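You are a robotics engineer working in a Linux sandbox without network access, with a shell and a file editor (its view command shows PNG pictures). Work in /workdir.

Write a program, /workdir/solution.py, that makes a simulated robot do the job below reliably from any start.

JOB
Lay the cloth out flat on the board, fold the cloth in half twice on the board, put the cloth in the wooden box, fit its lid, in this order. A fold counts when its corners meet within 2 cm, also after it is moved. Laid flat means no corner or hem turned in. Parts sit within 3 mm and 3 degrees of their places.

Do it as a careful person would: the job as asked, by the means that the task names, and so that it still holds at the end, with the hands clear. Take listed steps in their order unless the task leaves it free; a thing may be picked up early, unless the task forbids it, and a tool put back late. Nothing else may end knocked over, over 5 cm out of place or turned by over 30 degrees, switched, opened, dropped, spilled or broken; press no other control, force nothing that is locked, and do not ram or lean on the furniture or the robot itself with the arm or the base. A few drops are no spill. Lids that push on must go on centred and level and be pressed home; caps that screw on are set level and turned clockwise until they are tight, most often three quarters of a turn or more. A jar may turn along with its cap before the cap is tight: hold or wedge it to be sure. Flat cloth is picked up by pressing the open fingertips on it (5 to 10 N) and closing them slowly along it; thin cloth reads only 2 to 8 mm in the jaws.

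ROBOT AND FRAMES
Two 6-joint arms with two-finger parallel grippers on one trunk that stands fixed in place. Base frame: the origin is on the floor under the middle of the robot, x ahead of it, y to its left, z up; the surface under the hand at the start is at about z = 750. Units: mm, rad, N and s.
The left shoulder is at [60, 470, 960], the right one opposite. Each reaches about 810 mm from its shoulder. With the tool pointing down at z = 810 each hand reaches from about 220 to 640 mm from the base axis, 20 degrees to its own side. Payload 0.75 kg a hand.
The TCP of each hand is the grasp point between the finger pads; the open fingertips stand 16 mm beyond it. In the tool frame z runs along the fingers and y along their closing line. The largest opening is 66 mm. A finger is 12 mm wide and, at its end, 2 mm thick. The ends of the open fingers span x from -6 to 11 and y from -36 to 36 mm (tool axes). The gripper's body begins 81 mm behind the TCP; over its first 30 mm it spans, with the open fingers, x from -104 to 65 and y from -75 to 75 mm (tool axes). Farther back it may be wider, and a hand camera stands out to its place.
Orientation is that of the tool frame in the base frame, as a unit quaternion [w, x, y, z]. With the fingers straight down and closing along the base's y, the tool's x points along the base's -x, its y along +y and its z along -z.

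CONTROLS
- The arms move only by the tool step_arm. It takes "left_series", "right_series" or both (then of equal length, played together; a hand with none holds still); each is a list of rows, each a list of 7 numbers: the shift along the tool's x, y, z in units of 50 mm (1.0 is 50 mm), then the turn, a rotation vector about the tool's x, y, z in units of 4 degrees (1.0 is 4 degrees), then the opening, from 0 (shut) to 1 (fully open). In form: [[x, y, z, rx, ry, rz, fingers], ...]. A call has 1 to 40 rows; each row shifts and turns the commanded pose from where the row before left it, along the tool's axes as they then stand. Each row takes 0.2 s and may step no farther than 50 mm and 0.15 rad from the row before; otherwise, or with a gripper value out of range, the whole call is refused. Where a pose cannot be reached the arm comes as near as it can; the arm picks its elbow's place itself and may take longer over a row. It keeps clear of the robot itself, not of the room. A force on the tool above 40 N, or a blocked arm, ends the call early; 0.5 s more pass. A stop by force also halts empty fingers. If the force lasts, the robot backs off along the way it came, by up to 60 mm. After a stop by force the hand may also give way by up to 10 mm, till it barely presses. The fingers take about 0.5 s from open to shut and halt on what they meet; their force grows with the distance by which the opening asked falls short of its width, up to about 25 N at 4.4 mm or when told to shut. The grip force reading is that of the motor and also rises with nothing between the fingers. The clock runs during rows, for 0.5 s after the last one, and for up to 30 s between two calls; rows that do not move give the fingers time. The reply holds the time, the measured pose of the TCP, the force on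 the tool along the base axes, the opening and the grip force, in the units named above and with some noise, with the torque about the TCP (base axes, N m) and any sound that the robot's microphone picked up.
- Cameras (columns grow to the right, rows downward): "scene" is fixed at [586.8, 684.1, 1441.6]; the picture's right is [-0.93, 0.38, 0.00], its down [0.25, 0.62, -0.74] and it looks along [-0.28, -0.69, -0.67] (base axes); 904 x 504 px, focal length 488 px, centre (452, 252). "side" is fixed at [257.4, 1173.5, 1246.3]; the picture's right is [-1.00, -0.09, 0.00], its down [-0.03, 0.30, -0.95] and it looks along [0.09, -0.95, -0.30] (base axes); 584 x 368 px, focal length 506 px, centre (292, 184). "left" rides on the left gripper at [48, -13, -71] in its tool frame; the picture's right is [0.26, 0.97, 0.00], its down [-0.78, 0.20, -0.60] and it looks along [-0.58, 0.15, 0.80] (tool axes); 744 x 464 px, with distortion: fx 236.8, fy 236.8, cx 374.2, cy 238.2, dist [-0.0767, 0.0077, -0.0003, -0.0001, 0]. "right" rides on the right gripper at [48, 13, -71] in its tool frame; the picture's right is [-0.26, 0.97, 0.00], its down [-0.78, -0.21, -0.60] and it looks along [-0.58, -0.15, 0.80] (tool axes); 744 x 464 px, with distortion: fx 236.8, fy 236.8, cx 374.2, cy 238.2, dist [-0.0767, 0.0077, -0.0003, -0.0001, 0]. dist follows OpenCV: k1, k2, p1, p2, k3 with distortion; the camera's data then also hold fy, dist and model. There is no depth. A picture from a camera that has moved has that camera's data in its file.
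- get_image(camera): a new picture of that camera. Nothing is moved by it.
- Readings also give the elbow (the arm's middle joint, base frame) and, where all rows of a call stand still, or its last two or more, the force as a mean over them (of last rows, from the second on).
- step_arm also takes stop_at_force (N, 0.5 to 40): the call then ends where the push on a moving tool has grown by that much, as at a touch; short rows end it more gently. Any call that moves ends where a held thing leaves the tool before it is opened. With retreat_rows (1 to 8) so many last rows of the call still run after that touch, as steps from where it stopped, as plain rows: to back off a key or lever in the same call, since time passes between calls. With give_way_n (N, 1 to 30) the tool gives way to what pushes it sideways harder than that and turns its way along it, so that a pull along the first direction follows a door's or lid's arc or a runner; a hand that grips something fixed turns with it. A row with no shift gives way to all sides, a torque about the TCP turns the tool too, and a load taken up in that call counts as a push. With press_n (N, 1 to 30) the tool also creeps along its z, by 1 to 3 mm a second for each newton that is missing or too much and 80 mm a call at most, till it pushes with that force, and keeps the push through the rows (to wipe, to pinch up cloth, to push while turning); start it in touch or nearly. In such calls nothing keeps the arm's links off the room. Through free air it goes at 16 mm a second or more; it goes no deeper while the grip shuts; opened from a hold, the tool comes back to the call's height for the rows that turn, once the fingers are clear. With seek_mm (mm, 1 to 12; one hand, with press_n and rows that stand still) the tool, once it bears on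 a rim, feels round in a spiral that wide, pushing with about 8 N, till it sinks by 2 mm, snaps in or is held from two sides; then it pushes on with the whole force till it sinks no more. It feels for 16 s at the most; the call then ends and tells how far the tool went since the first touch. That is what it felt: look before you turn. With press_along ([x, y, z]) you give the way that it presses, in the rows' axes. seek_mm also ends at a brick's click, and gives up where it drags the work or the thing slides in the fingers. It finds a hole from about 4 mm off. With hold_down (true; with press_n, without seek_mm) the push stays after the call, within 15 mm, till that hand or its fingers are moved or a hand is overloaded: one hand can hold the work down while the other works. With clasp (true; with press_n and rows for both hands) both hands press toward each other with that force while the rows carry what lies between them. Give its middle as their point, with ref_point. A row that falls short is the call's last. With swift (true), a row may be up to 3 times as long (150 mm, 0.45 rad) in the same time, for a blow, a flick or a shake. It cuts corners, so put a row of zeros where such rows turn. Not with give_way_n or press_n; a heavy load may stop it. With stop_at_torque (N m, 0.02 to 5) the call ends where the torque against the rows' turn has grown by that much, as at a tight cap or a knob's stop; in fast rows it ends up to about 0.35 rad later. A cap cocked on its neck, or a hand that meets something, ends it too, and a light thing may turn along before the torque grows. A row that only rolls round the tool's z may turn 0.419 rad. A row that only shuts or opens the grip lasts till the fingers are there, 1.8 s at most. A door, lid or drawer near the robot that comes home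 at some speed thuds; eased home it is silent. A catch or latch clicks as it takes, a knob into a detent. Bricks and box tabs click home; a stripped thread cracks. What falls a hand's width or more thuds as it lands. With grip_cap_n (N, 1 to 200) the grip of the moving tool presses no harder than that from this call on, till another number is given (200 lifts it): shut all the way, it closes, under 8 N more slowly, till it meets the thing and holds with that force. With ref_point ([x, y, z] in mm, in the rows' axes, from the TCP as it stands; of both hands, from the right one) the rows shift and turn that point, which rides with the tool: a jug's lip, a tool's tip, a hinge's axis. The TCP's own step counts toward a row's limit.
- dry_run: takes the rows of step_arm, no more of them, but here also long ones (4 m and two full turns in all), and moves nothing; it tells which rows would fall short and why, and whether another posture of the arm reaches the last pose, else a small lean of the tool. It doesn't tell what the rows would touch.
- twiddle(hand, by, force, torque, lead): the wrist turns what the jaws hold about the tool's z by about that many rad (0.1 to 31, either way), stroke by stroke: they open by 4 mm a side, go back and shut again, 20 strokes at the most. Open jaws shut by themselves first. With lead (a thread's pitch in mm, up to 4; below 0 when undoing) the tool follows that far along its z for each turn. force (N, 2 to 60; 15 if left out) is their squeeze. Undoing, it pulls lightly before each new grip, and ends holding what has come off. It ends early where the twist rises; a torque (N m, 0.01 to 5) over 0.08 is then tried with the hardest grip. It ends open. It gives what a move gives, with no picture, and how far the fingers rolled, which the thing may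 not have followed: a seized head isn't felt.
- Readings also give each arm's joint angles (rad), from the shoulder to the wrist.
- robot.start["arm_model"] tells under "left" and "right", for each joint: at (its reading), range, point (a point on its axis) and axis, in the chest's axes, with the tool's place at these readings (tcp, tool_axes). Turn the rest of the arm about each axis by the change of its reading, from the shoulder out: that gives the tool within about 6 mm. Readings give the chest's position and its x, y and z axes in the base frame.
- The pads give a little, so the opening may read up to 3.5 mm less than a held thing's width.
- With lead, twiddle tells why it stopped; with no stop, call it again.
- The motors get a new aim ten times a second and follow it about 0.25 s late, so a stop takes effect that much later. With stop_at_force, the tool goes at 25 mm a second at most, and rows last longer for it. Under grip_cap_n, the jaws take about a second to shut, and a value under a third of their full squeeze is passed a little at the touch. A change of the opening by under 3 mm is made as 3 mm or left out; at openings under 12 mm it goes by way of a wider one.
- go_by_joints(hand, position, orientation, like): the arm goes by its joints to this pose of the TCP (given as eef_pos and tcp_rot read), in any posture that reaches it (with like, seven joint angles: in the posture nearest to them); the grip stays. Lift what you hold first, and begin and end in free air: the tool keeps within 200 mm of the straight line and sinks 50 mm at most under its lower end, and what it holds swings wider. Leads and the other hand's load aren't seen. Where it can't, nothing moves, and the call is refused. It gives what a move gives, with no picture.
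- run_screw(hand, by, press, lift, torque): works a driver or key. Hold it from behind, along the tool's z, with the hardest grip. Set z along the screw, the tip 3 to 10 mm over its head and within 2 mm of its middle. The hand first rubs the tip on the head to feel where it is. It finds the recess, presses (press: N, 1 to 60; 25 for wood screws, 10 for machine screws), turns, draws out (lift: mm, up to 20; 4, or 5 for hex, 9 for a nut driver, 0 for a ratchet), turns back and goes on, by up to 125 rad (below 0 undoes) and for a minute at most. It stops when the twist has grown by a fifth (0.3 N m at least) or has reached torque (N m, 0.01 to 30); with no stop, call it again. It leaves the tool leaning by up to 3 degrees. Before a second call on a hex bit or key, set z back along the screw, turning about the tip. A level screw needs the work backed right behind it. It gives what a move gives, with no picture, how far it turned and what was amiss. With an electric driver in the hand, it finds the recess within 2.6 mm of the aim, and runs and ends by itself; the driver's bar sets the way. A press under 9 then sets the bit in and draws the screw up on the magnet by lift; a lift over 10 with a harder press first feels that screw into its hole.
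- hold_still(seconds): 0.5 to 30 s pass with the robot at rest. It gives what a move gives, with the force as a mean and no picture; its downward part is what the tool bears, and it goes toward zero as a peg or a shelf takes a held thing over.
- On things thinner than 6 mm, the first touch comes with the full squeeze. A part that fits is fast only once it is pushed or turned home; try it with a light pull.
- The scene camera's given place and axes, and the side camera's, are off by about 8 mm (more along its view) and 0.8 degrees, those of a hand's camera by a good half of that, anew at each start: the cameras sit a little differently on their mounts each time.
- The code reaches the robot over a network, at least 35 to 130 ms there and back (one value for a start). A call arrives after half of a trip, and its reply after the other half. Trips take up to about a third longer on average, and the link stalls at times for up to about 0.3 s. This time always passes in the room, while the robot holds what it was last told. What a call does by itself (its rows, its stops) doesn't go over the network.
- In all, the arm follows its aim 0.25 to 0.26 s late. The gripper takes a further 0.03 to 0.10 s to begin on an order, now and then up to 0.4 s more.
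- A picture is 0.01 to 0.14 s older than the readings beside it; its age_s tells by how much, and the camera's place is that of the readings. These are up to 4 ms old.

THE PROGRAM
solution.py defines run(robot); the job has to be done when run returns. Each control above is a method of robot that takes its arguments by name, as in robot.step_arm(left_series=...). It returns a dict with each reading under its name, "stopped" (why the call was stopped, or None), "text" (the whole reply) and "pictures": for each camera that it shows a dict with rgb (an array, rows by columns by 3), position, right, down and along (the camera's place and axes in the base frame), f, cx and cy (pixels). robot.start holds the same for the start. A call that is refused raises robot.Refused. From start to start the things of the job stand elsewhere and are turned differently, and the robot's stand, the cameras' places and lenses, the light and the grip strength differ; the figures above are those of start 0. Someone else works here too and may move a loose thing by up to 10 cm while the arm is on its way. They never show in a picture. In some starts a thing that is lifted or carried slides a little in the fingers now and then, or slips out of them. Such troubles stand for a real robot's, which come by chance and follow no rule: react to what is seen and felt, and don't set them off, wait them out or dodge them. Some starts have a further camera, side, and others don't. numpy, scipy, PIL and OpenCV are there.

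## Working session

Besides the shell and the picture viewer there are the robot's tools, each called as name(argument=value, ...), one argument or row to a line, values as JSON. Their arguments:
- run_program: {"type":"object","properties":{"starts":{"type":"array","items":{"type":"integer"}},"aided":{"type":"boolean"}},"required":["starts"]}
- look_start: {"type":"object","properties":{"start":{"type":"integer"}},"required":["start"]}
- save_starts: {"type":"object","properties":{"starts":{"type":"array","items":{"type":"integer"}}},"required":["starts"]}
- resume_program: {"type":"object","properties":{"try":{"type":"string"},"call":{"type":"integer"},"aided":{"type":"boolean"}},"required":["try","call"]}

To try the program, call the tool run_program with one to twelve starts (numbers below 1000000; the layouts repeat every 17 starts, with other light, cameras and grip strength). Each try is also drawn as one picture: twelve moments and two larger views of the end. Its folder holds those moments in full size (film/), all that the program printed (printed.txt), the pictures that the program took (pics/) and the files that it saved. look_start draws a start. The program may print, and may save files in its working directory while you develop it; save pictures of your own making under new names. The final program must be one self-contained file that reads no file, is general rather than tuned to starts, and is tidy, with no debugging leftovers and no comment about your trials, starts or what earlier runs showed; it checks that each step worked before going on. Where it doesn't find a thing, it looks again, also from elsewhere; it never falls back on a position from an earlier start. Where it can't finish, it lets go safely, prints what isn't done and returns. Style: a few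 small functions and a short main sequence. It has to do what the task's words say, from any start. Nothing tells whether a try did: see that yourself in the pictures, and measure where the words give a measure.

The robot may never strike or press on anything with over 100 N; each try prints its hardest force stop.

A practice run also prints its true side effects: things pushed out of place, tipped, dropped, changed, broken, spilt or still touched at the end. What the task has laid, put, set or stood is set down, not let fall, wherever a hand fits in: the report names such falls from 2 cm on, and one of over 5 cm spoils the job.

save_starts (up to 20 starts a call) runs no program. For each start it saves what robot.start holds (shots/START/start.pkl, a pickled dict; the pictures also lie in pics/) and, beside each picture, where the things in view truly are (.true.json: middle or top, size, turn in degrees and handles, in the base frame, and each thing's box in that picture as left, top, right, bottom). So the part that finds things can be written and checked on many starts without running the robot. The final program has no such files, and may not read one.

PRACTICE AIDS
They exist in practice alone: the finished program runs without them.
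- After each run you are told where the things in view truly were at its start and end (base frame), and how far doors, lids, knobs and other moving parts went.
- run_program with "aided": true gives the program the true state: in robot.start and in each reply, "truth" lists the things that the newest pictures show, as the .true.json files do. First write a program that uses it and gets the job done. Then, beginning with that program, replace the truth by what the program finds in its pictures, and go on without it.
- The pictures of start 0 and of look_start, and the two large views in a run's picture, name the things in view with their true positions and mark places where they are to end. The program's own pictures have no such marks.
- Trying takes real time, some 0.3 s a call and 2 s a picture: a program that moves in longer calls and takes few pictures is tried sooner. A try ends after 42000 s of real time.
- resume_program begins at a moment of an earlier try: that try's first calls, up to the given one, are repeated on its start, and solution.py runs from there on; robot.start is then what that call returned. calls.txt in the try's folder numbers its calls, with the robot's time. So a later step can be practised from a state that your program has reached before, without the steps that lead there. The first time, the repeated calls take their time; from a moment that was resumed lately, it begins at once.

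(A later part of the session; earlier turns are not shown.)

```bash
cd /workdir && cat src/h_box.py src/i_main.py dev/spy.py mk.py; cat dev/v054/f_cloth.py
```

```text
# ---------------------------------------------------------------- box and lid

def spot_wood(view, board):
    """The rough places of the box and of the lid, which is the one with a dark knob."""
    def free(points):
        return np.all([off_centre(square, points) > size / 2 for square, size in zip(squares, (BOARD, BOX))], 0)

    def knob(square):
        red = view.colours(view.pixels(ground(square.centre + UP * 20, 0, 40, 2)))[..., 0]
        return ndimage.black_tophat(ndimage.uniform_filter(red, 5), 25)[10:-10, 10:-10].max() / np.median(red)

    squares = [board]
    for _ in range(2):
        squares.append(find_square(view, place_on(board, 40, -380, LID_HEIGHT - BOARD_HEIGHT), 380, BOX, free)[1])
    box, lid = sorted(squares[1:], key=knob)
    return Square(box.centre + UP * (BOX_HEIGHT - LID_HEIGHT), box.yaw), lid


def fit_slab(views, rough, height, spread, least):
    """The top of the box or the lid, fitted to at least so many points of its outline in these views."""
    def square(x):
        return Square(rough.centre + x[:3] * (spread, spread, 2), wrap(rough.yaw, QUARTER) + x[3] * 5 * DEG)

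    x, agreeing = fit_outlines(lambda x: [(view, *slab_outline(square(x), BOX, height, view.place)) for view in views],
                               4, (45, 25, 10, 4))
    SAY('fit', x.round(1), agreeing, square(x).centre, round(square(x).yaw / DEG, 1))
    if agreeing < least:
        raise Trouble("the box or its lid is not where it was seen")
    return square(x)


def measure(rig, rough, height):
    """Look down at the box or the lid with the hand turned three ways. Gives its top."""
    arm, views = rig.right, []
    for yaw in (60, 0, -60):
        rig.move({arm: [rig.rise(arm), arm.step_to(rough.centre, pointing(yaw * DEG), 1.0, 230), Step()]})
        views.append(rig.look(arm))
    return fit_slab(views, rough, height, 25, 70)


def find_box_and_lid(rig):
    """Spot both with the scene camera, or else with the hand's, and measure them from nearby."""
    rig.park(rig.arms)
    for left in (None, -380, -480, -280):
        if left:
            rig.move({rig.right: [rig.right.step_to(place_on(rig.board, 40, left), pointing(QUARTER), 1.0, 380)]})
        box, lid = spot_wood(rig.look(rig.right) if left else rig.scene(), rig.board)
        try:
            return measure(rig, box, BOX_HEIGHT), measure(rig, lid, LID_PLATE)
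        except Trouble as trouble:
            print(trouble)
    raise Trouble("the box and its lid are not in view")


def stow(rig, cloth, box):
    """Hang the folded cloth by its four corners and lay it into the box. Gives the box."""
    arm, yaw = rig.right, cloth.frame(rig.board.yaw)[1] + QUARTER / 2
    holds = {arm: arm.level_step(cloth.outer_corners(rig.board.yaw)[2] + heading(yaw) * 25, yaw, 1.0)}
    pinch(rig, holds, 6)
    rig.robot.both('pinched')
    rig.carry(shifted(holds, heading(yaw) * 20 + UP * 100), shifted(holds, heading(yaw) * 100 + UP * 250), speed=100)

    def above_floor(across, up):
        tip = place_on(box, across, across, up - BOX_DEPTH)
        return {arm: Step(tip, turn(UP * wrap(box.yaw + QUARTER / 2 - yaw)) @ holds[arm].rot)}

    rig.carry(above_floor(70, 255), speed=150)
    box = fit_slab([rig.look(arm), rig.scene()], box, BOX_HEIGHT, 25, 15)
    rig.carry(*(above_floor(*point) for point in ((40, 190), (-10, 115), (-60, 40), (-62, 16))), speed=80)
    rig.robot.both('in')
    rig.grip(holds, .4)
    rig.carry(above_floor(-62, 80))
    return box


def put_lid_on(rig, box, lid):
    """Take the lid by its knob, see how it sits in the hand, and press it into the box. Gives its rise."""
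    arm, outward = rig.right, bearing(lid.centre - rig.right.shoulder)
    hold = arm.level_step(lid.centre, outward + wrap(lid.yaw + QUARTER / 2 - outward, QUARTER), 1.0, 40)
    if not hold:
        raise Trouble("the lid is out of reach")
    rig.move({arm: [arm.step_to(hold.tip + UP * up, hold.rot, 1.0) for up in (130, 60)]})
    if length(fit_slab([rig.look(arm)], lid, LID_PLATE, 25, 8).centre - lid.centre) > 7:
        raise Trouble("the lid has moved")
    rig.carry({arm: Step(hold.tip + UP * 9, hold.rot)}, speed=100)
    rig.press({arm: hold}, 3, [1.0] * 6 + [.8, .6, .5, .42, .34, 0.0, 0.0], grip_cap_n=200)
    rig.robot.both('gripped')
    if abs(arm.width - KNOB) > 4:
        raise Trouble("the fingers missed the knob")
    gripped = arm.goal.tip
    rig.carry({arm: Step(hold.tip + UP * 90, hold.rot)}, speed=100)
    tip, rot = arm.pose()
    held = fit_slab([rig.look(arm)], Square(lid.centre + tip - gripped, lid.yaw), LID_PLATE, 3, 0)
    swing = turn(UP * wrap(box.yaw - held.yaw, QUARTER))
    home = {arm: Step(box.centre + UP * LID_PLATE + swing @ (tip - held.centre), swing @ rot)}
    rig.carry(shifted(home, UP * 55), speed=120)
    rig.carry(shifted(home, UP * 14), speed=60)
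    rig.press(home, 15, [0.0] * 12)
    SAY('pressed', arm.goal.tip[2] - gripped[2])
    if arm.goal.tip[2] - gripped[2] > BOX_HEIGHT - LID_PLATE + 4:
        rig.press(home, 15, [0.0] * 5, seek_mm=6)
    rig.robot.both(('sought', arm.goal.tip - home[arm].tip, arm.goal.tip[2] - gripped[2]))
    rise = arm.goal.tip[2] - gripped[2]
    rig.grip(home, 1.0)
    return rise


# ---------------------------------------------------------------- the job

def check_fold(rig, place, sizes):
    """Look at the folded cloth and make sure that it has these sizes."""
    cloth = find_cloth(rig, place)
    SAY('check', cloth.frame(rig.board.yaw)[0][:2].round(), cloth.frame(rig.board.yaw)[2].round(), round(cloth.share, 2))
    if max(sizes) < CLOTH: rig.robot.inspect(cloth)
    if abs(cloth.frame(rig.board.yaw)[2] - sizes).max() > 25:
        raise Trouble("the fold is not true")
    return cloth


def fold_twice(rig, cloth):
    """Fold the flat cloth to a strip, turn that to point away from the robot and fold it again."""
    first_fold(rig, cloth)
    cloth = check_fold(rig, work_place(rig), (CLOTH / 2, CLOTH))
    place = work_place(rig, 38, 115) - X * 28
    for _ in range(3):
        slide_strip(rig, cloth, place)
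        cloth = check_fold(rig, place, (CLOTH, CLOTH / 2))
        if length(cloth.frame(0)[0] - place) < 12:
            break
    crease(rig, cloth)
    second_fold(rig, check_fold(rig, place, (CLOTH, CLOTH / 2)))
    return check_fold(rig, place - X * 65, (CLOTH / 2, CLOTH / 2))


def pack_cloth(rig):
    for _ in range(2):
        with recovering(rig):
            cloth = fold_twice(rig, spread(rig))
            if _ == 0 and rig.robot.t < 600: continue
            return stow(rig, cloth, find_box_and_lid(rig)[0])
    raise Trouble("the cloth could not be folded and put away")


def close_box(rig):
    for _ in range(2):
        with recovering(rig):
            box, lid = find_box_and_lid(rig)
            rise = put_lid_on(rig, box, lid)
            return measure(rig, Square(box.centre + UP * LID_PLATE, box.yaw), BOX_HEIGHT + LID_PLATE)
    raise Trouble("the lid is not on")


def main(rig):
    calibrate(rig)
    pack_cloth(rig)
    close_box(rig)
    rig.park(rig.arms)
import pickle, time, sys
np.set_printoptions(precision=1, suppress=True, linewidth=220)
class Spy:
    """dev wrapper: logs each call"""
    def __init__(s,robot):
        s.r=robot; s.Refused=robot.Refused; s.start=dict(robot.start); s.T={}; s.n=CALL0; s.t0=time.time(); s.rig=None; s.log=open('log.txt','w'); s.pk=open('views.pkl','wb'); s.t=0; s.marks={}
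        s.start['pictures']=dict(s.start.get('pictures',{})); s.note(s.start)
        for h in ('left','right'):
            if h not in s.start['pictures']: s.start['pictures'][h]=s.get_image(camera=h)['pictures'][h]
    def note(s,r):
        for t in r.get('truth',[]): s.T[t['name']]=t
    def where(s):
        f=sys._getframe(2); o=[]
        while f and f.f_code.co_name!='run':
            if f.f_code.co_name not in('move','picture','<listcomp>','<dictcomp>','call','main','pack_cloth','fold_twice','close_box'): o.append(f.f_code.co_name)
            f=f.f_back
        return '/'.join(o[::-1])
    def cloth(s):
        t=s.T.get('cloth'); return f"{np.array(t['own_corners']).astype(int).tolist()} open={t['lies_open']} top={t['top_z']}" if t else ''
    def corners(s): return np.array(s.T['cloth']['own_corners'])
    def state(s):
        g=s.rig; return dict(err={a.name:a.error.tolist() for a in (g.left,g.right)},mount={a.name:[m.tolist() for m in a.mount] for a in (g.left,g.right)},scene=g.scene_error.tolist(),board=g.board and [g.board.centre.tolist(),float(g.board.yaw)],arms=[a.name for a in g.arms])
    def get_image(s,camera):
        r=s.r.get_image(camera=camera); s.n+=1; s.note(r); w=s.where(); print(s.n,'pic',camera,w,file=s.log,flush=True)
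        if s.rig and s.rig.board:
            p=dict(r['pictures'][camera]); p['rgb']=cv2.imencode('.jpg',p['rgb'],[1,97,cv2.IMWRITE_JPEG_SAMPLING_FACTOR,cv2.IMWRITE_JPEG_SAMPLING_FACTOR_444])[1]
            pickle.dump(dict(n=s.n,cam=camera,where=w,pic=p,q={a.name:a.joints for a in (s.rig.left,s.rig.right)},w={a.name:a.width for a in (s.rig.left,s.rig.right)},T=dict(s.T),state=s.state()),s.pk); s.pk.flush()
        return r
    def __getattr__(s,name):
        def call(**k):
            r=getattr(s.r,name)(**k); s.n+=1; s.note(r); s.t=r.get('time_s',s.t); o=f"{s.n} {name if name!='step_arm' else ''} {s.where()} t={s.t} {r.get('stopped') or ''}"
            for a in (s.rig.left,s.rig.right):
                if (a.name+'_series' in k or k.get('hand')==a.name) and name!='dry_run':
                    a.read(r); o+=f"\n     {a.name[0]} {a.pose()[0]} e={a.pose()[0]-a.goal.tip} F={r[a.name+'_force']} w={a.width} g={a.squeeze} lean={np.arcsin(-a.pose()[1][2,0])/DEG:.0f}"
            x=[l for l in r.get('text','').split('\n') if l.strip() and not l.startswith(('left_','right_','time_s','chest','truth','stopped','left joints','right joints','stops so'))]
            if x: o+='\n     TEXT '+' | '.join(x)[:300]
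            d=s.gap()
            if d<45: o+=f'\n     NEAR {d:.0f}'
            c=s.cloth()
            if c!=s.marks.get('c'): o+='\n     cloth '+c; s.marks['c']=c
            for x in r:
                if 'sound' in x or 'heard' in x: o+=f'\n     {x} {r[x]}'
            print(o,file=s.log,flush=True); return r
        return call
    def gap(s):
        P=[]
        for a in (s.rig.left,s.rig.right):
            t,R=a.pose(); w=t-R[:,2]*HAND; e=a.shoulder+turn(UP*a.joints[0])@turn(Y*a.joints[1])@UPPER_ARM
            P.append(np.vstack([t+Arm.BODY@R.T,np.linspace(t,w,6),np.linspace(w,e,8)]))
        return length(P[0][:,None]-P[1]).min()
    def both(s,tag):
        A=[a for a in s.rig.arms if a.pose()[0][1]<500]
        for a in A: s.rig.look(a)
        s.rig.scene(); s.say(tag,[(a.width,a.pose()[0].round()) for a in A])
    def inspect(s,cloth):
        rig=s.rig; mid,yaw,size=cloth.frame(rig.board.yaw); C=cloth.outer_corners(rig.board.yaw)
        def over(arm,p,face,H=230):
            rot=pointing(face,-4*DEG); return arm.step_to(p+UP*H-rot@arm.mount[0],rot,1.0)
        def shots(P):
            rig.park([a for a in rig.arms if a not in P]); rig.move({a:[p,Step()] for a,p in P.items()}); [rig.look(a) for a in P]
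        with suppress(Trouble):
            if size.min()>250:
                for l,r in ((0,3),(1,2)): shots({rig.left:over(rig.left,C[l],yaw-QUARTER),rig.right:over(rig.right,C[r],yaw+QUARTER)})
            elif size[1]>250: shots({rig.left:over(rig.left,C[1],yaw-QUARTER),rig.right:over(rig.right,C[2],yaw+QUARTER)})
            elif size[0]>250:
                for k in (2,3): shots({rig.right:over(rig.right,C[k],yaw+QUARTER)})
            else:
                shots({rig.right:over(rig.right,C[2],yaw+QUARTER/2)}); shots({rig.right:over(rig.right,mid,yaw+QUARTER,280)})
                shots({rig.right:rig.right.step_to(C[2]-heading(yaw+1.1)*45+UP*25,pointing(yaw+1.1,35*DEG),1.0)})
    def say(s,*a):
        print(f'#{s.n} t={s.t} real={time.time()-s.t0:.0f}',*a,s.cloth(),flush=True); print('##',*a,file=s.log,flush=True)
def attach(spy,rig):
    spy.rig=rig; globals()["SAY"]=spy.say
    if STATE and spy.start['time_s']>0:
        for a in (rig.left,rig.right):
            a.error=np.array(STATE['err'][a.name]); a.mount=tuple(np.array(m) for m in STATE['mount'][a.name]); a.goal=Step(*a.pose()); a.opening=0.0 if a.squeeze>2 else min(1.,a.width/66)
        rig.scene_error=np.array(STATE['scene']); rig.board=Square(np.array(STATE['board'][0]),STATE['board'][1]); rig.arms=[a for a in rig.arms if a.name in STATE['arms']]
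    return rig
#!/usr/bin/env python3
"""mk.py exp.py [try call]: src/*.py + spy + exp -> solution.py (state of the calibration taken from that try)"""
import sys,glob,pickle,py_compile,os
os.chdir('/workdir')
def views(d):
    f=open(f'/workdir/runs/{d}/views.pkl','rb')
    while True:
        try: yield pickle.load(f)
        except EOFError: return
if __name__=='__main__':
    st=next(views(sys.argv[2]))['state'] if len(sys.argv)>2 else None
    open('solution.py','w').write(''.join(open(f).read() for f in sorted(glob.glob('src/*.py')))+f'\nSTATE={st!r}\nCALL0={sys.argv[3] if st else 0}\n'+open('dev/spy.py').read()+''.join(open(f).read() for f in sys.argv[1].split('+')))
    py_compile.compile('solution.py',doraise=True); os.system('date')
# ---------------------------------------------------------------- spreading the cloth

def work_place(rig, ahead=32, aside=28):
    """A place at most so far from the middle of the board, drawn toward where both hands reach best."""
    toward = (np.array([420.0, 0, 0]) - rig.board.centre) @ turn(UP * rig.board.yaw)
    return place_on(rig.board, np.clip(toward[0], -ahead, ahead), np.clip(toward[1], -aside, aside))


def apart(holds):
    """Whether two hands at these poses keep off each other."""
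    (first, first_rot, _), (second, second_rot, _) = holds.values()
    way = heading(bearing(second - first))
    body = np.vstack([Arm.BODY, [(side * 45, 0, -HAND) for side in (1, -1)]])
    return (body @ first_rot.T @ way).max() - (body @ second_rot.T @ way).min() + 20 < length(second - first)


def pinch(rig, holds, force):
    """Press the open fingertips down and close them slowly on the cloth. Gives where they were pressed."""
    if not all(holds.values()):
        raise Trouble("the cloth is out of reach")
    rig.park([arm for arm in rig.arms if arm not in holds])
    rig.move({arm: [arm.step_to(hold.tip + UP * 110, *hold[1:])] for arm, hold in holds.items()}, tries=1)
    pressed = {}
    for tilt in (0, 1.5 * DEG, -1.5 * DEG):
        rig.move({arm: [Step(hold.tip + UP * up, hold.rot @ turn(X * tilt)) for up in (50, 20, 7)]
                  for arm, hold in holds.items()}, 130)
        rig.press(holds, force, [1.0] * 8)
        rig.feel_board(holds)
        pressed.update({arm: Step(arm.goal.tip, hold.rot) for arm, hold in holds.items()})
        widest = max(hold.opening for hold in holds.values())
        stopped = rig.press(holds, force, [*np.arange(widest - .06, .17, -.06), 0.0, 0.0], grip_cap_n=22)
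        for squeeze in (23, 24):
            if stopped or min(arm.squeeze for arm in holds) < 12:
                stopped = rig.press(holds, min(force, 8), [0.0] * 3, grip_cap_n=squeeze)
        holds = {arm: Step(*hold[:2], min(hold.opening + .12, 1)) for arm, hold in holds.items() if not arm.holding}
        if not holds:
            return pressed
        rig.move({arm: [arm.step_to(arm.goal.tip + UP * 30, hold.rot), Step(opening=hold.opening)]
                  for arm, hold in holds.items()})
    raise Trouble("the fingers did not catch the cloth")


def let_go(rig):
    """Lower cloth that hangs in the hands to the board, and open them."""
    loaded = {arm: arm.goal for arm in rig.arms if arm.holding}
    if any(step.tip[2] > rig.board.centre[2] + 40 for step in loaded.values()):
        middle = np.mean([step.tip for step in loaded.values()], 0)
        ends = {arm: Step(work_place(rig) + np.clip(step.tip - middle, -140, 140) * (X + Y), step.rot)
                for arm, step in loaded.items()}
        with suppress(Trouble):
            rig.park([arm for arm in rig.arms if arm not in loaded])
            rig.carry({arm: rig.rise(arm) for arm in loaded}, shifted(ends, UP * 150), shifted(ends, UP * 20))
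    rig.grip(rig.arms, 1.0)


def fetch(rig, place):
    """Bring the cloth from a place on the right back to the board."""
    holds = {rig.right: rig.right.level_step(place, bearing(place - rig.right.shoulder), .7, 40)}
    pinch(rig, holds, 8)
    rig.carry(shifted(holds, UP * 350))
    let_go(rig)
    return work_place(rig)


def lay_down(rig, ends, way, drop):
    """Trail the hanging cloth onto the board along way, till the hands are at ends."""
    path = [shifted(ends, (UP * up - way * back) * drop) for back, up in (
        (1.2, 1.1), (1.18, 1.0), (.97, .88), (.54, .54), (.28, .18), (.17, .04), (0, 0))]
    rig.carry(path[0])
    rig.carry(*path[1:], speed=160)


def corner_hold(arm, corner, facing=None, opening=1.0):
    """A pose with the fingers astride a corner, or as nearly so as the arm reaches; or None."""
    tip = corner.place + heading(corner.inward) * BITE
    outward = bearing(tip - arm.shoulder)
    facing = outward + wrap((corner.inward if facing is None else facing) - outward, np.pi)
    return arm.level_step(tip, facing, opening, 20) or arm.level_step(tip, facing, min(opening, .8), 90)


def pair_holds(cloth, pair):
    """Holds astride two tips. Open cloth is taken by its side hems instead, which rolls its corners less."""
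    if cloth.share < NEARLY_OPEN:
        return {arm: corner_hold(arm, tip) for arm, tip in pair.items()}
    left, right = pair.values()
    return {arm: corner_hold(arm, tip, bearing(left.place - right.place) + QUARTER * (P['v'] != 'g'), .7) for arm, tip in pair.items()}


def turned_hold(arm, hold, tip, angle):
    """A level pose at tip, turned from hold by this angle as far as the wrist allows."""
    yaw = bearing(hold.rot[:, 1]) - QUARTER
    outward = bearing(tip - arm.shoulder)
    yaw = outward + np.clip(wrap(yaw - outward) + wrap(angle), -2.2, 2.2)
    return arm.level_step(tip, yaw, None, 30) or Step(tip, pointing(yaw))


def shake_out(rig, cloth):
    """Hang the cloth from the left hand and lay it down lengthwise. Gives where it then lies."""
    hold = next(filter(None, (corner_hold(rig.left, tip) for tip in cloth.tips())), None)
    if not hold:
        return fetch(rig, cloth.cells[length(cloth.cells - work_place(rig)).argsort()[len(cloth.cells) // 10]])
    end = Step(np.array([370.0, -90.0, rig.board.centre[2] + 10]), pointing(-60 * DEG))
    pinch(rig, {rig.left: hold}, 7)
    rig.carry({rig.left: Step(hold.tip + UP * 330, hold.rot)})
    lay_down(rig, {rig.left: end}, -Y, 410)
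    rig.grip([rig.left], 1.0)
    return end.tip + Y * 190


def best_pair(rig, cloth, used):
    """The tips that are likeliest to be the ends of one hem, one for each hand and not both just used."""
    def rating(pair):
        span = length(pair[0].place - pair[1].place)
        again = cloth.share < NEARLY_OPEN and all(length((used - tip.place)[:, :2]).min() < 65 for tip in pair)
        handy = np.interp(span, (140, 250, 330, 350), (0, 1, 1, .3))
        handy *= abs(pair[0].place - pair[1].place)[1] / span + (3 if cloth.share < NEARLY_OPEN else 0)
        return pair[0].chance * pair[1].chance * handy / (1 + 9 * again)

    for pair in sorted(filter(rating, combinations(cloth.tips(), 2)), key=rating, reverse=True)[:8]:
        for left, right in sorted(permutations(pair), key=lambda order: order[1].place[1]):
            if left.place[1] > right.place[1] - 80:
                holds = pair_holds(cloth, {rig.left: left, rig.right: right})
                if all(holds.values()) and apart(holds):
                    return {rig.left: left, rig.right: right}
    return None


def hold_apart(rig, holds, span):
    """Hold the hands high over the board, this far apart if the cloth lets them. Gives how far they got."""
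    rig.carry({arm: Step(work_place(rig) + Y * arm.side * span / 2 + UP * 330, hold.rot)
               for arm, hold in holds.items()})
    return length(rig.left.pose()[0] - rig.right.pose()[0])


def draw_taut(rig, holds, span):
    """Draw the hands apart till the cloth holds them back. Gives its length between them."""
    for span in np.arange(min(span - 10, 260), 440, 18):
        reached = hold_apart(rig, holds, span)
        if reached < span - 12:
            break
    return reached - 13


def stretch_out(rig, cloth, pair, turn_over):
    """Hang the cloth between both hands, draw it taut and lay it on the board. Gives where it then lies."""
    def ends(span):
        middle = work_place(rig) - X * 6 + across * max(span / 2 - 148, 0)
        middle += UP * 20 - way * 112 if turn_over else UP * 8 + way * 137
        return {arm: turned_hold(arm, hold, middle + across * arm.side * span / 2,
                                 bearing(-way - across * arm.side) - pair[arm].inward) for arm, hold in holds.items()}

    holds = pair_holds(cloth, pair)
    left, right = (tip.place for tip in pair.values())
    way, across, _ = turn(UP * rig.board.yaw).T
    way = way * np.sign(np.cross(left - right, cloth.cells.mean(0) - right)[2])
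    pinch(rig, holds, 7)
    span = length(rig.left.goal.tip - rig.right.goal.tip) - 2
    rig.carry(shifted({arm: arm.goal for arm in holds}, UP * 200))
    if cloth.share >= NEARLY_OPEN and length(left - right) > CLOTH - 25:
        hold_apart(rig, ends(span), span)
    else:
        span = draw_taut(rig, ends(CLOTH - 25), span)
    SAY('span', int(length(left - right)), int(span), [arm.width for arm in holds], P['v'] + 'so'[int(abs(left - right)[1] > abs(left - right)[0])], int(way[0] > 0))
    lay_down(rig, ends(span), -way if turn_over else way, np.interp(span, (300, 400), (285, 215)))
    rig.grip(holds, 1.0)
    return work_place(rig)


def stroke(rig, corners, height):
    """Sweep the shut fingers at this height from inside the cloth out over these corners."""
    ends = {arm: arm.level_step(corner.place - heading(corner.inward) * 10, -arm.side * 20 * DEG, .1, 40)
            for arm, corner in corners.items()}
    if all(ends.values()):
        rig.move({arm: [rig.rise(arm)] for arm in corners})
        for speed, path in ((220, ((80, 110), (80, 30))), (60, ((80, height), (40, height), (0, height), (0, 40)))):
            rig.move({arm: [arm.step_to(end.tip + heading(corners[arm].inward) * inside + UP * up, *end[1:])
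                            for inside, up in path] for arm, end in ends.items()}, speed)


def smooth(rig, cloth):
    """Stroke the four corners of the open cloth flat. Gives where it then lies."""
    middle = cloth.cells.mean(0)
    corners = [Corner(place, bearing(middle - place)) for place in cloth.outer_corners(rig.board.yaw)]
    for pair in (corners[::3], corners[1:3]):
        if off_centre(rig.board, pair[1].place) < BOARD / 2:
            stroke(rig, dict(zip(rig.arms, pair)), P['h'])
    SAY('span 0 0 []', 'Sm', P['h'])
    return middle


def lies_flat(cloth, board):
    """Whether the cloth is a full square with four sharp corners, all on the board."""
    corners = cloth.outer_corners(board.yaw)
    sides = length(corners - np.roll(corners, 1, 0))
    blunt = max(length(cloth.cells - corner).min() for corner in corners)
    SAY('flat?', round(cloth.share, 2), sides.round(), round(blunt, 1), int(off_centre(board, corners).max()), [round(float(c.chance), 2) for c in cloth.tips()[:5]])
    return cloth.share > .95 and sides.min() > CLOTH - 15 and blunt < 9 and off_centre(board, corners).max() < BOARD / 2 - 4


def spread(rig):
    """Shake and stretch the cloth till it lies flat on the board."""
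    place, used, shares = place_on(rig.board, 0, 300), np.zeros((1, 3)), []
    for _ in range(16):
        with recovering(rig):
            cloth = find_cloth(rig, place)
            lies_flat(cloth, rig.board)
            if cloth.share > NEARLY_OPEN:
                P['h'] = int(np.random.choice([2, 4]))
                cloth = find_cloth(rig, smooth(rig, cloth))
                if lies_flat(cloth, rig.board):
                    return cloth
            P['v'] = 'A' if cloth.share < NEARLY_OPEN else 'ffggc'[np.random.randint(5)]
            shares.append(cloth.share)
            stuck = len(shares) > 4 and max(shares[-3:]) < min(max(shares[:-3]) + .05, NEARLY_OPEN)
            pair = not stuck and np.ptp(cloth.cells, axis=0).max() > 240 and best_pair(rig, cloth, used)
            place, shares = cloth.cells.mean(0), shares if pair else []
            place = stretch_out(rig, cloth, pair, P['v'] in 'fg') if pair else shake_out(rig, cloth)
        used = np.array([arm.goal.tip for arm in rig.arms])
    raise Trouble("the cloth does not come to lie flat")


@contextmanager
def recovering(rig):
    """Report trouble, let go safely and carry on."""
    try:
        yield
    except (Trouble, rig.robot.Refused) as trouble:
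        SAY('TROUBLE', [arm.width for arm in rig.arms])
        print(trouble)
        with suppress(Trouble, rig.robot.Refused):
            let_go(rig)
```

```bash
cd /workdir && cat dev/air.py dev/e23.py dev/e26.py dev/off.py tmp/v3.py tmp/v2.py; ./pc 066_start8 200 | tail -12
```

```text
P={'h':4,'v':'c'}
def sideways(arm,yaw=90,roll=0,lean=90): return pointing(-arm.side*yaw*DEG,lean*DEG)@turn(-UP*arm.side*roll*DEG)
def truth(rig): return rig.robot.corners()+rig.board.centre-rig.robot.T['board']['top']
def at(z,y=0): return np.array([400.,y,z])
def aloft(arm,yaw,z=1330,lean=80,y=110): return Step(at(z,y*arm.side),sideways(arm,yaw,0,lean))
def watch(arm,z=915): return Step(np.array([298.,arm.side*100,z]),sideways(arm,70,80,90),1.)
def grab(rig,cloth):
    arm=rig.left; mid=cloth.cells.mean(0); p=mix(mid,cloth.cells[length(cloth.cells-mid).argmax()],0); hold=arm.level_step(p,-QUARTER*.6,1.0,60)
    rig.park([rig.right])
    for up in (22,12,3):
        rig.move({arm:[arm.step_to(p+UP*130,hold.rot,1.0),Step(p+UP*70,hold.rot),Step(p+UP*up,hold.rot)]},150)
        rig.move({arm:[Step(opening=0.),Step(),Step()]},grip_cap_n=10); SAY('grab',up,arm.width,arm.squeeze)
        if arm.holding: break
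    if not arm.holding: raise Trouble('no grab')
    rig.carry({arm:Step(p+UP*250,hold.rot)})
    rig.move({arm:[aloft(arm,50)]})
def clothy(view,points):
    c=view.colours(view.pixels(points)); r,g,b=np.moveaxis(c,-1,0)
    green=(g*g/(r*b)>1.27)|(b>1.12*r)
    shown=view.shows(points)
    return ~green|~shown, ~green&(r>40)&(r>1.08*b)&shown
def hull(shots,z0,z1):
    line=np.arange(-130,131,3.); G=np.stack(np.meshgrid(line,line,np.arange(z0,z1,3.),indexing='ij'),-1).reshape(len(line),-1,3)
    may,sure=np.moveaxis([clothy(v,tip+G@turn(UP*yaw).T) for v,tip,yaw in shots],1,0)
    parts=ndimage.label((may.all(0)&(sure.sum(0)>=len(shots)-1)).reshape(len(line),len(line),-1),np.ones((3,3,3)))[0].reshape(len(line),-1)
    return G[parts==np.bincount(parts.ravel())[1:].argmax()+1]
def scan(rig,upper,arm,z=1330,lean=80,eye=915,yaws=(-10,28,66,104)):
    shots=[]
    for yaw in yaws:
        rig.move({upper:[aloft(upper,y,z,lean) for y in (yaw-20*(yaw>0)+20*(yaw<0),yaw)]+[Step()]*8,arm:[watch(arm,eye)]},150)
        shots.append((rig.look(arm),upper.pose()[0],-upper.side*yaw*DEG))
        print(((truth(rig)-shots[-1][1])@turn(UP*shots[-1][2])).round().astype(int).tolist(),file=rig.robot.log)
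    return shots,(truth(rig)-shots[-1][1])@turn(UP*shots[-1][2])
def yaw_to(rig,upper,now,yaw,z=1270,lean=80):
    rig.move({upper:[aloft(upper,y,z,lean,60) for y in np.linspace(now,yaw,7)[1:]]+[Step()]*5},150)
    return lambda p:upper.pose()[0]+turn(-UP*upper.side*yaw*DEG)@p
def take(rig,arm,tip,rot,pre=[]):
    if tip[2]<rig.board.centre[2]+122: raise Trouble('too low')
    rig.move({arm:pre+[arm.step_to(tip,rot,1.0,b) for b in (140,80)]+[Step()]}); rig.look(arm)
    rig.move({arm:[arm.step_to(tip,rot,1.0,b) for b in (40,0)]+[Step()]},100); rig.look(arm)
    rig.move({arm:[Step(opening=0.),Step(),Step()]},grip_cap_n=10); rig.look(arm); t,R=arm.pose(); c=(truth(rig)-t)@R
    SAY('took',arm.width,arm.squeeze,c[length(c).argmin()])
    if not arm.holding: raise Trouble('missed')
def swap(rig,upper,arm,z,lean):
    span=min(length(upper.goal.tip-arm.goal.tip)-50,280)
    rig.move({a:[a.step_to(at(1080+k*np.cos(t)*span/2,a.side*np.sin(t)*span/2),r) for t,r in zip((.8,1.57),rots)] for a,k,rots in ((upper,1,[sideways(upper,70,0,70),sideways(upper,90,0,60)]),(arm,-1,[sideways(arm,90,135),sideways(arm,90,60)]))},150)
    rig.scene(); rig.grip([upper],1.0)
    rig.move({upper:[upper.step_to(upper.goal.tip+Y*upper.side*60+UP*40,upper.goal.rot),Step(np.array([300.,upper.side*150,1050]),sideways(upper,85,40,70))],arm:[arm.step_to(at(1130,arm.side*120),sideways(arm,90,0,80)),aloft(arm,60,z,lean)]},150)
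    SAY('hung',arm.width,(truth(rig)-arm.pose()[0]).round().tolist())
def first_corner(rig):
    upper,arm=rig.left,rig.right; rig.move({arm:[Step(np.array([300.,arm.side*150,1020]),sideways(arm,85,40,60))]})
    shots,T=scan(rig,upper,arm,eye=1000); H=hull(shots,-430,-150); low=H[H[:,2]<np.sort(H[:,2])[4]+4].mean(0); SAY('lowest',low,T[T[:,2].argmin()])
    S=H[abs(H[:,2]-low[2]-25)<6][:,:2]; ax=np.linalg.svd(S-S.mean(0))[2][0]
    yaw=np.clip(50+wrap(bearing(ax)-QUARTER-50*DEG,np.pi)/DEG,-10,104); W=yaw_to(rig,upper,104,yaw)
    rot=sideways(arm,85,180); take(rig,arm,W(low)+UP*22+rot[:,2]*10,rot)
    swap(rig,upper,arm,1300,80)
def hem(rig,d=100):
    upper,arm=rig.right,rig.left
    shots,T=scan(rig,upper,arm); H=hull(shots,-460,-250); low=H[H[:,2]<np.sort(H[:,2])[4]+4].mean(0); SAY('lowest',low,T[T[:,2].argmin()])
    S=H[abs(length(H-low)-d)<3]; S=S[S[:,2]<low[2]+.8*d]; D=length(S[:,None]-S); ends=S[list(np.unravel_index(D.argmax(),D.shape))]
    ends=[S[length(S-e)<8].mean(0) for e in ends]; SAY('ends',np.array(ends)-low)
    need=[wrap(90*DEG-bearing(e-low)-50*DEG)/DEG for e in ends]; k=np.argmin(np.abs(need)); yaw=50+np.clip(need[k],-60,54); rest=np.clip(need[k]-(yaw-50),-18,22)
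    SAY('need',np.round(need),yaw,rest)
    W=yaw_to(rig,upper,104,yaw); rot=sideways(arm,90+rest,180); take(rig,arm,W(ends[k])+rot[:,2]*30,rot)
    swap(rig,upper,arm,1180,45)
    shots,T=scan(rig,arm,upper,1180,45,1150); SAY('wing',T[length(T).argmin()])
def run(robot):
    spy=Spy(robot); rig=attach(spy,Rig(spy))
    try:
        calibrate(rig); grab(rig,find_cloth(rig,place_on(rig.board,0,300)))
        first_corner(rig); hem(rig)
    except Exception: import traceback; spy.say(traceback.format_exc()[-300:])
    print(' '*3000)
P={'rounds':3}
def run(robot):
    spy=Spy(robot); rig=attach(spy,Rig(spy))
    try:
        if not rig.board: calibrate(rig)
        try: spread(rig)
        except Trouble: lies_flat(find_cloth(rig,work_place(rig)),rig.board)
    except Exception: import traceback; spy.say(traceback.format_exc()[-700:])
    print(' '*3000)
"""offline helpers: load src + rebuild views"""
import sys,glob,pickle; sys.path.insert(0,'/workdir')
import mk
from mont import mont
exec(''.join(open(f).read() for f in sorted(glob.glob('/workdir/src/*.py'))))
np.set_printoptions(precision=1,suppress=True,linewidth=200)
def arm_of(v,name):
    a=Arm.__new__(Arm); a.name=name; a.side=1 if name=='left' else -1; a.shoulder=np.array([60.,470*a.side,960]); s=v['state']
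    a.error=np.array(s['err'][name]); a.mount=tuple(np.array(m) for m in s['mount'][name]); a.joints=v['q'][name]; a.width=v['w'][name]; return a
def pic_of(v):
    p=dict(v['pic']); p['rgb']=cv2.imdecode(p['rgb'],1); return developed(p)
def view_of(v):
    p=pic_of(v)
    if v['cam']=='scene':
        e=np.array(v['state']['scene']); return View(p,p['position']+e[:3],turn(e[3:])@camera_axes(p))
    return arm_of(v,v['cam']).view(p)
def board_of(v): b=v['state']['board']; return Square(np.array(b[0]),b[1])
def corners_of(v):
    T=v['T']; return np.array(T['cloth']['own_corners'])+board_of(v).centre-np.array(T['board']['top'])
def bgr(c): return np.ascontiguousarray(np.clip(c,0,255).astype(np.uint8)[...,::-1])
def tiles(ims,cols,labels=None,k=1,out='/workdir/tmp/a.png'):
    ims=[cv2.resize(i,None,fx=k,fy=k,interpolation=cv2.INTER_AREA if k<1 else cv2.INTER_LINEAR) for i in ims]
    if labels:
        for i,l in zip(ims,labels): cv2.putText(i,str(l),(3,14),0,.45,(0,255,255),1,cv2.LINE_AA)
    while len(ims)%cols: ims.append(ims[0]*0)
    cv2.imwrite(out,np.vstack([np.hstack(ims[i:i+cols]) for i in range(0,len(ims),cols)]))
def top(v,half=190,pitch=.8,cen=None,mark=True):
    V=view_of(v); c=corners_of(v); B=board_of(v)
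    if cen is None: cen=np.array(v['T']['cloth']['centre'])+B.centre-v['T']['board']['top']; cen[2]=B.centre[2]+2
    im=bgr(V.colours(V.pixels(ground(cen,0,half,pitch))))
    for i,p in enumerate(c):
        q=((p-cen)[:2]+half)/pitch
        if mark: cv2.circle(im,(int(q[1]),int(q[0])),2,(255,0,0),-1); cv2.putText(im,str(i),(int(q[1])+3,int(q[0])-3),0,.4,(0,200,0),1)
    return im
def show(C,v,half=220,p=1.2):
    B=board_of(v); cen=C.cells.mean(0); im=top(v,half,p,cen); f=lambda x:tuple(int(k) for k in (((x-cen)[:2]+half)/p)[::-1])
    for x in C.points[C.mask&~ndimage.binary_erosion(C.mask)]: cv2.circle(im,f(x),0,(0,255,0),-1)
    for c in C.tips()[:7]: cv2.line(im,f(c.place),f(c.place+heading(c.inward)*25),(0,0,255),1); cv2.putText(im,f'{c.chance:.2f}'[1:],f(c.place+heading(c.inward)*25),0,.45,(0,0,0),2)
    return im
def surveys(d):
    V=[v for v in mk.views(d) if v['where'].endswith('survey/look')]
    return list(zip(V[0::2],V[1::2]))
def cloth_of(P): return Cloth([view_of(v) for v in P],np.array(P[0]['T']['cloth']['centre']),board_of(P[0]))
"""v3.py dir from to: hand pictures cropped round the fingers, scene crops; one row a camera"""
exec(open('/workdir/dev/off.py').read())
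V=[v for v in mk.views(sys.argv[1]) if int(sys.argv[2])<=v['n']<=int(sys.argv[3])]; R=[]
for cam in ('left','right','scene'):
    r=[]
    for v in V:
        if v['cam']!=cam: continue
        if cam=='scene': c=view_of(v).pixels(np.array(v['T']['cloth']['centre'])+UP*15); im=cv2.getRectSubPix(pic_of(v)['rgb'],(210,170),tuple(c))
        elif 'survey' in v['where']: im=top(v,185,1)[35:335,:,::-1]
        else: im=pic_of(v)['rgb'][20:380,152:596]
        im=cv2.resize(bgr(im),(370,300),interpolation=cv2.INTER_CUBIC); cv2.putText(im,f"{cam} {v['n']}",(3,14),0,.45,(0,255,255),1); r.append(im)
    if r: R.append(r)
n=max(map(len,R)); tiles([i for r in R for i in r+[r[0]*0]*(n-len(r))],n)
a=cv2.imread('/workdir/tmp/a.png'); k=min(1,2000/a.shape[1]); cv2.imwrite('/workdir/tmp/'+(sys.argv[4] if len(sys.argv)>4 else 'a')+'.png',cv2.resize(a,None,fx=k,fy=k,interpolation=cv2.INTER_AREA))
"""v2.py dir [from to]: crops of scene pictures round the cloth + top views of the surveys"""
exec(open('/workdir/dev/off.py').read())
ims=[];L=[]; a,b=(int(sys.argv[2]),int(sys.argv[3])) if len(sys.argv)>2 else (0,1e9)
for d in sys.argv[1].split(','):
  for v in mk.views(d):
    if not a<=v['n']<=b or v['cam']=='left': continue
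    if v['cam']=='scene':
        V=view_of(v); c=V.pixels(np.array(v['T']['cloth']['centre'])+UP*25); im=cv2.resize(bgr(cv2.getRectSubPix(pic_of(v)['rgb'],(200,200),tuple(c))),(380,380),interpolation=cv2.INTER_CUBIC)
    elif 'survey' not in v['where']: continue
    else: im=cv2.resize(top(v,190,1),(380,380))
    ims.append(im); L.append(f"{d[9:]} #{v['n']}")
tiles(ims,7,L,.74)
#73 trailed 268 [ 54 145] [(133,0.038,60),(221,0.042,156),(305,0.049,147),(65,0.061,22),(361,0.089,100)] [[362,-18,743],[395,127,737],[377,213,848],[357,80,737]] open=0.27 top=879.0
#77 pinched right 3.4 [ 39 119] 0 [[359,-5,743],[395,127,737],[377,213,848],[353,78,737]] open=0.23 top=879.0
#84 trailed 278 [ 11 238] [(45,0.015,148),(137,0.03,161),(301,0.084,12)] [[353,-189,818],[363,-175,738],[332,58,740],[332,-196,737]] open=0.25 top=878.0
#88 pinched left 2.2 [ 21 214] 2 [[353,-190,817],[363,-175,738],[339,57,741],[331,-196,737]] open=0.23 top=878.0
#95 trailed 312 [ 46 140] [(317,0.006,210),(113,0.033,7),(209,0.046,175),(397,0.086,107)] [[370,-76,737],[395,82,737],[379,226,853],[386,31,739]] open=0.31 top=871.0
#99 pinched hem right 2.4 [54 81] [[369,-73,737],[395,83,737],[379,226,853],[387,27,737]] open=0.3 top=871.0
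#105 span 302 [[390,-200,940],[395,33,860],[403,178,1072],[379,-103,968]] open=0.17 top=1091.0
#111 flat? 0.63 [266 282 294 186] 25.5 199 [0.039,0.051,0.075,0.102] [[377,-144,737],[479,63,737],[269,193,739],[363,-76,738]] open=0.62 top=765.0
#115 pinched pair [(2.4,([ 7,174])),(1.9,([31,76]))] 37 201 1 [[400,-115,737],[488,47,737],[275,191,737],[366,-73,737]] open=0.58 top=765.0
#126 flat? 0.94 [280 307 311 309] 7.1 190 [0.009,0.01,0.01,0.083,0.116] [[574,-160,737],[525,90,737],[257,145,743],[270,-167,737]] open=0.93 top=757.0
#135 pinched pair [(2.4,([ 31,265])),(2.4,([ 36,227]))] 8 236 0 [[580,-153,737],[526,90,737],[259,121,743],[311,-178,744]] open=0.88 top=756.0
#146 flat? 0.61 [205 241 247 287] 18.2 149 [0.043,0.046,0.047,0.071] [[266,-170,740],[503,-63,737],[463,15,739],[295,98,753]] open=0.61 top=773.0
```

View /workdir/start0/pics/000_scene.png

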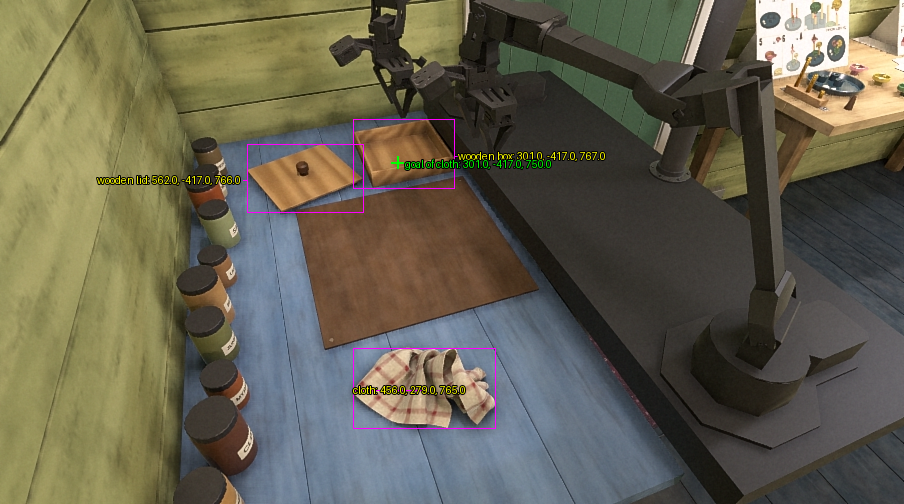

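```bash
cd /workdir; ./pc 050_start12 220 | head -30; cat dev/e22.py; python3 tmp/v3.py 055_start12 0 999; ls runs | grep -E '^05[5-8]'
```

```text
#21 flat? 0.18 [103 201 61 184] 15.6 424 [0.51,0.36,0.3,0.2,0.14] [[262,338,743],[244,256,755],[429,312,743],[314,359,743]] open=0.22 top=809.0
#37 flat? 0.18 [137 168 64 196] 25.2 119 [0.95,0.65,0.59,0.02,0.01] [[400,-91,761],[391,-87,801],[351,31,750],[469,-63,749]] open=0.19 top=806.0
#50 flat? 0.36 [333 147 303 39] 14 280 [0.95,0.93,0.46,0.43,0.02] [[448,231,756],[316,134,757],[366,-142,760],[333,156,745]] open=0.36 top=789.0
#62 span 319 278 [3.4,0.9] Ao 0 [[396,161,875],[408,103,1089],[413,-199,1086],[401,112,1096]] open=0.15 top=1117.0
#68 flat? 0.39 [369 70 367 4] 13 274 [0.99,0.92,0.73,0.56,0.03] [[382,189,754],[246,76,749],[298,-209,749],[246,85,752]] open=0.41 top=781.0
#86 span 400 404 [1.9,2.5] Ao 0 [[411,170,1089],[423,-53,904],[402,-278,1079],[436,-57,891]] open=0.15 top=1097.0
#95 flat? 0.51 [293 290 376 38] 3.7 281 [1,0.97,0.71] [[252,207,749],[460,1,749],[299,-240,757],[480,-1,757]] open=0.52 top=766.0
#105 span 302 264 [2.5,1.9] Ao 1 [[420,109,807],[413,-196,810],[427,-195,1083],[432,104,1086]] open=0.15 top=1089.0
#111 flat? 0.9 [290 285 319 289] 15.4 206 [0.93,0.9,0.87,0.4] [[281,114,750],[307,-184,749],[595,-173,759],[565,118,749]] open=0.89 top=775.0
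#117 span 0 0 [] Sm 2 [[280,114,750],[307,-184,749],[602,-184,755],[579,121,749]] open=0.94 top=764.0
#120 flat? 0.95 [305 300 319 304] 15.7 207 [0.95,0.95,0.91,0.44] [[280,114,750],[307,-184,749],[602,-184,755],[579,121,749]] open=0.94 top=764.0
#128 span 316 264 [2.2,2.2] co 0 [[408,80,1087],[397,-167,1078],[415,-221,817],[452,84,796]] open=0.2 top=1092.0
#134 flat? 0.98 [316 313 304 302] 13.2 184 [0.89,0.86,0.83,0.79] [[249,84,757],[277,-193,749],[554,-201,749],[560,111,749]] open=0.96 top=764.0
#140 span 0 0 [] Sm 2 [[247,88,755],[286,-205,749],[558,-202,749],[561,111,749]] open=0.98 top=764.0
#143 flat? 0.99 [316 313 317 306] 13.6 185 [0.92,0.81,0.79,0.53] [[247,88,755],[286,-205,749],[558,-202,749],[561,111,749]] open=0.98 top=764.0
#151 span 310 258 [2.2,2.5] co 1 [[387,93,808],[396,-192,833],[448,-185,1081],[437,79,1074]] open=0.25 top=1090.0
#157 flat? 0.99 [297 317 319 319] 15.3 211 [0.94,0.9,0.71,0.59,0.14] [[254,78,753],[317,-213,749],[605,-188,761],[565,103,749]] open=0.98 top=765.0
#163 span 0 0 [] Sm 4 [[254,78,754],[316,-214,749],[608,-190,758],[567,117,749]] open=0.98 top=763.0
#166 flat? 1.01 [307 319 319 320] 14.9 210 [0.93,0.92,0.74,0.49,0.17] [[254,78,754],[316,-214,749],[608,-190,758],[567,117,749]] open=0.98 top=763.0
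#174 span 316 263 [2.5,2.5] co 0 [[413,81,1090],[397,-185,1077],[421,-213,823],[462,82,798]] open=0.22 top=1093.0
#180 flat? 0.98 [315 316 302 301] 10.8 185 [0.92,0.89,0.75,0.71] [[253,85,761],[270,-200,749],[552,-204,749],[562,104,749]] open=0.96 top=764.0
#186 span 0 0 [] Sm 2 [[248,88,755],[283,-205,749],[554,-205,749],[562,106,749]] open=0.99 top=764.0
#189 flat? 1 [318 318 316 304] 13.2 187 [0.92,0.9,0.74,0.62] [[248,88,755],[283,-205,749],[554,-205,749],[562,106,749]] open=0.99 top=764.0
#197 span 310 257 [2.5,10.5] co 1 [[368,102,812],[402,-186,828],[452,-182,1098],[435,83,1078]] open=0.24 top=1098.0
#203 flat? 1 [298 317 319 316] 14.8 211 [0.94,0.92,0.68,0.43,0.1] [[255,76,753],[321,-214,749],[611,-186,755],[566,103,751]] open=0.97 top=765.0
#209 span 0 0 [] Sm 4 [[258,78,753],[321,-212,749],[617,-187,753],[561,97,749]] open=0.99 top=759.0
#212 flat? 1.02 [315 320 318 317] 17.6 211 [0.91,0.9,0.57,0.55,0.1] [[258,78,753],[321,-212,749],[617,-187,753],[561,97,749]] open=0.99 top=759.0
#220 span 315 260 [2.5,2.5] co 0 [[409,80,1083],[399,-183,1078],[430,-203,815],[458,89,807]] open=0.21 top=1092.0
#226 flat? 0.98 [314 319 300 296] 8.6 188 [0.89,0.82,0.73,0.68,0.06] [[251,85,759],[271,-201,749],[540,-198,749],[561,106,751]] open=0.95 top=770.0
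#232 span 0 0 [] Sm 2 [[281,59,755],[303,-233,749],[574,-232,749],[592,74,751]] open=0.95 top=766.0
P={'h':4,'v':'c'}
def closeups(rig,arm,p,faces,dist=45,up=25,lean=35):
    for face in faces:
        with suppress(Trouble):
            st=arm.step_to(p-heading(face)*dist+UP*up,pointing(face,lean*DEG),1.0)
            rig.move({arm:[arm.step_to(st.tip+UP*60,st.rot,1.0),st,Step()]}); rig.look(arm); rig.move({arm:[arm.step_to(st.tip+UP*60,st.rot,1.0)]})
def run(robot):
    spy=Spy(robot); rig=attach(spy,Rig(spy))
    try:
        cloth=find_cloth(rig,work_place(rig)); C=cloth.outer_corners(rig.board.yaw); p=C[2]; SAY(C)
        rig.park([rig.left]); closeups(rig,rig.right,p+heading(.8)*12,(1.2,1.57,2.2),35,12,45)
        hold={rig.left:rig.left.level_step(p+heading(.9)*110,-1.8,.7,30)}
        pinch(rig,hold,7); rig.carry(shifted(hold,UP*150+X*60)); SAY('lifted')
        rig.scene(); q=spy.corners()[1]+rig.board.centre-spy.T['board']['top']
        closeups(rig,rig.right,q,(.9,1.57,2.1),40,0,80)
        SAY('seen')
    except Exception: import traceback; spy.say(traceback.format_exc()[-700:])
    print(' '*3000)
055_start12
056_start0
056_start1
056_start12
056_start2
056_start5
056_start6
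057_start0
057_start1
057_start2
057_start5
058_start0
058_start1
058_start2
058_start6
```

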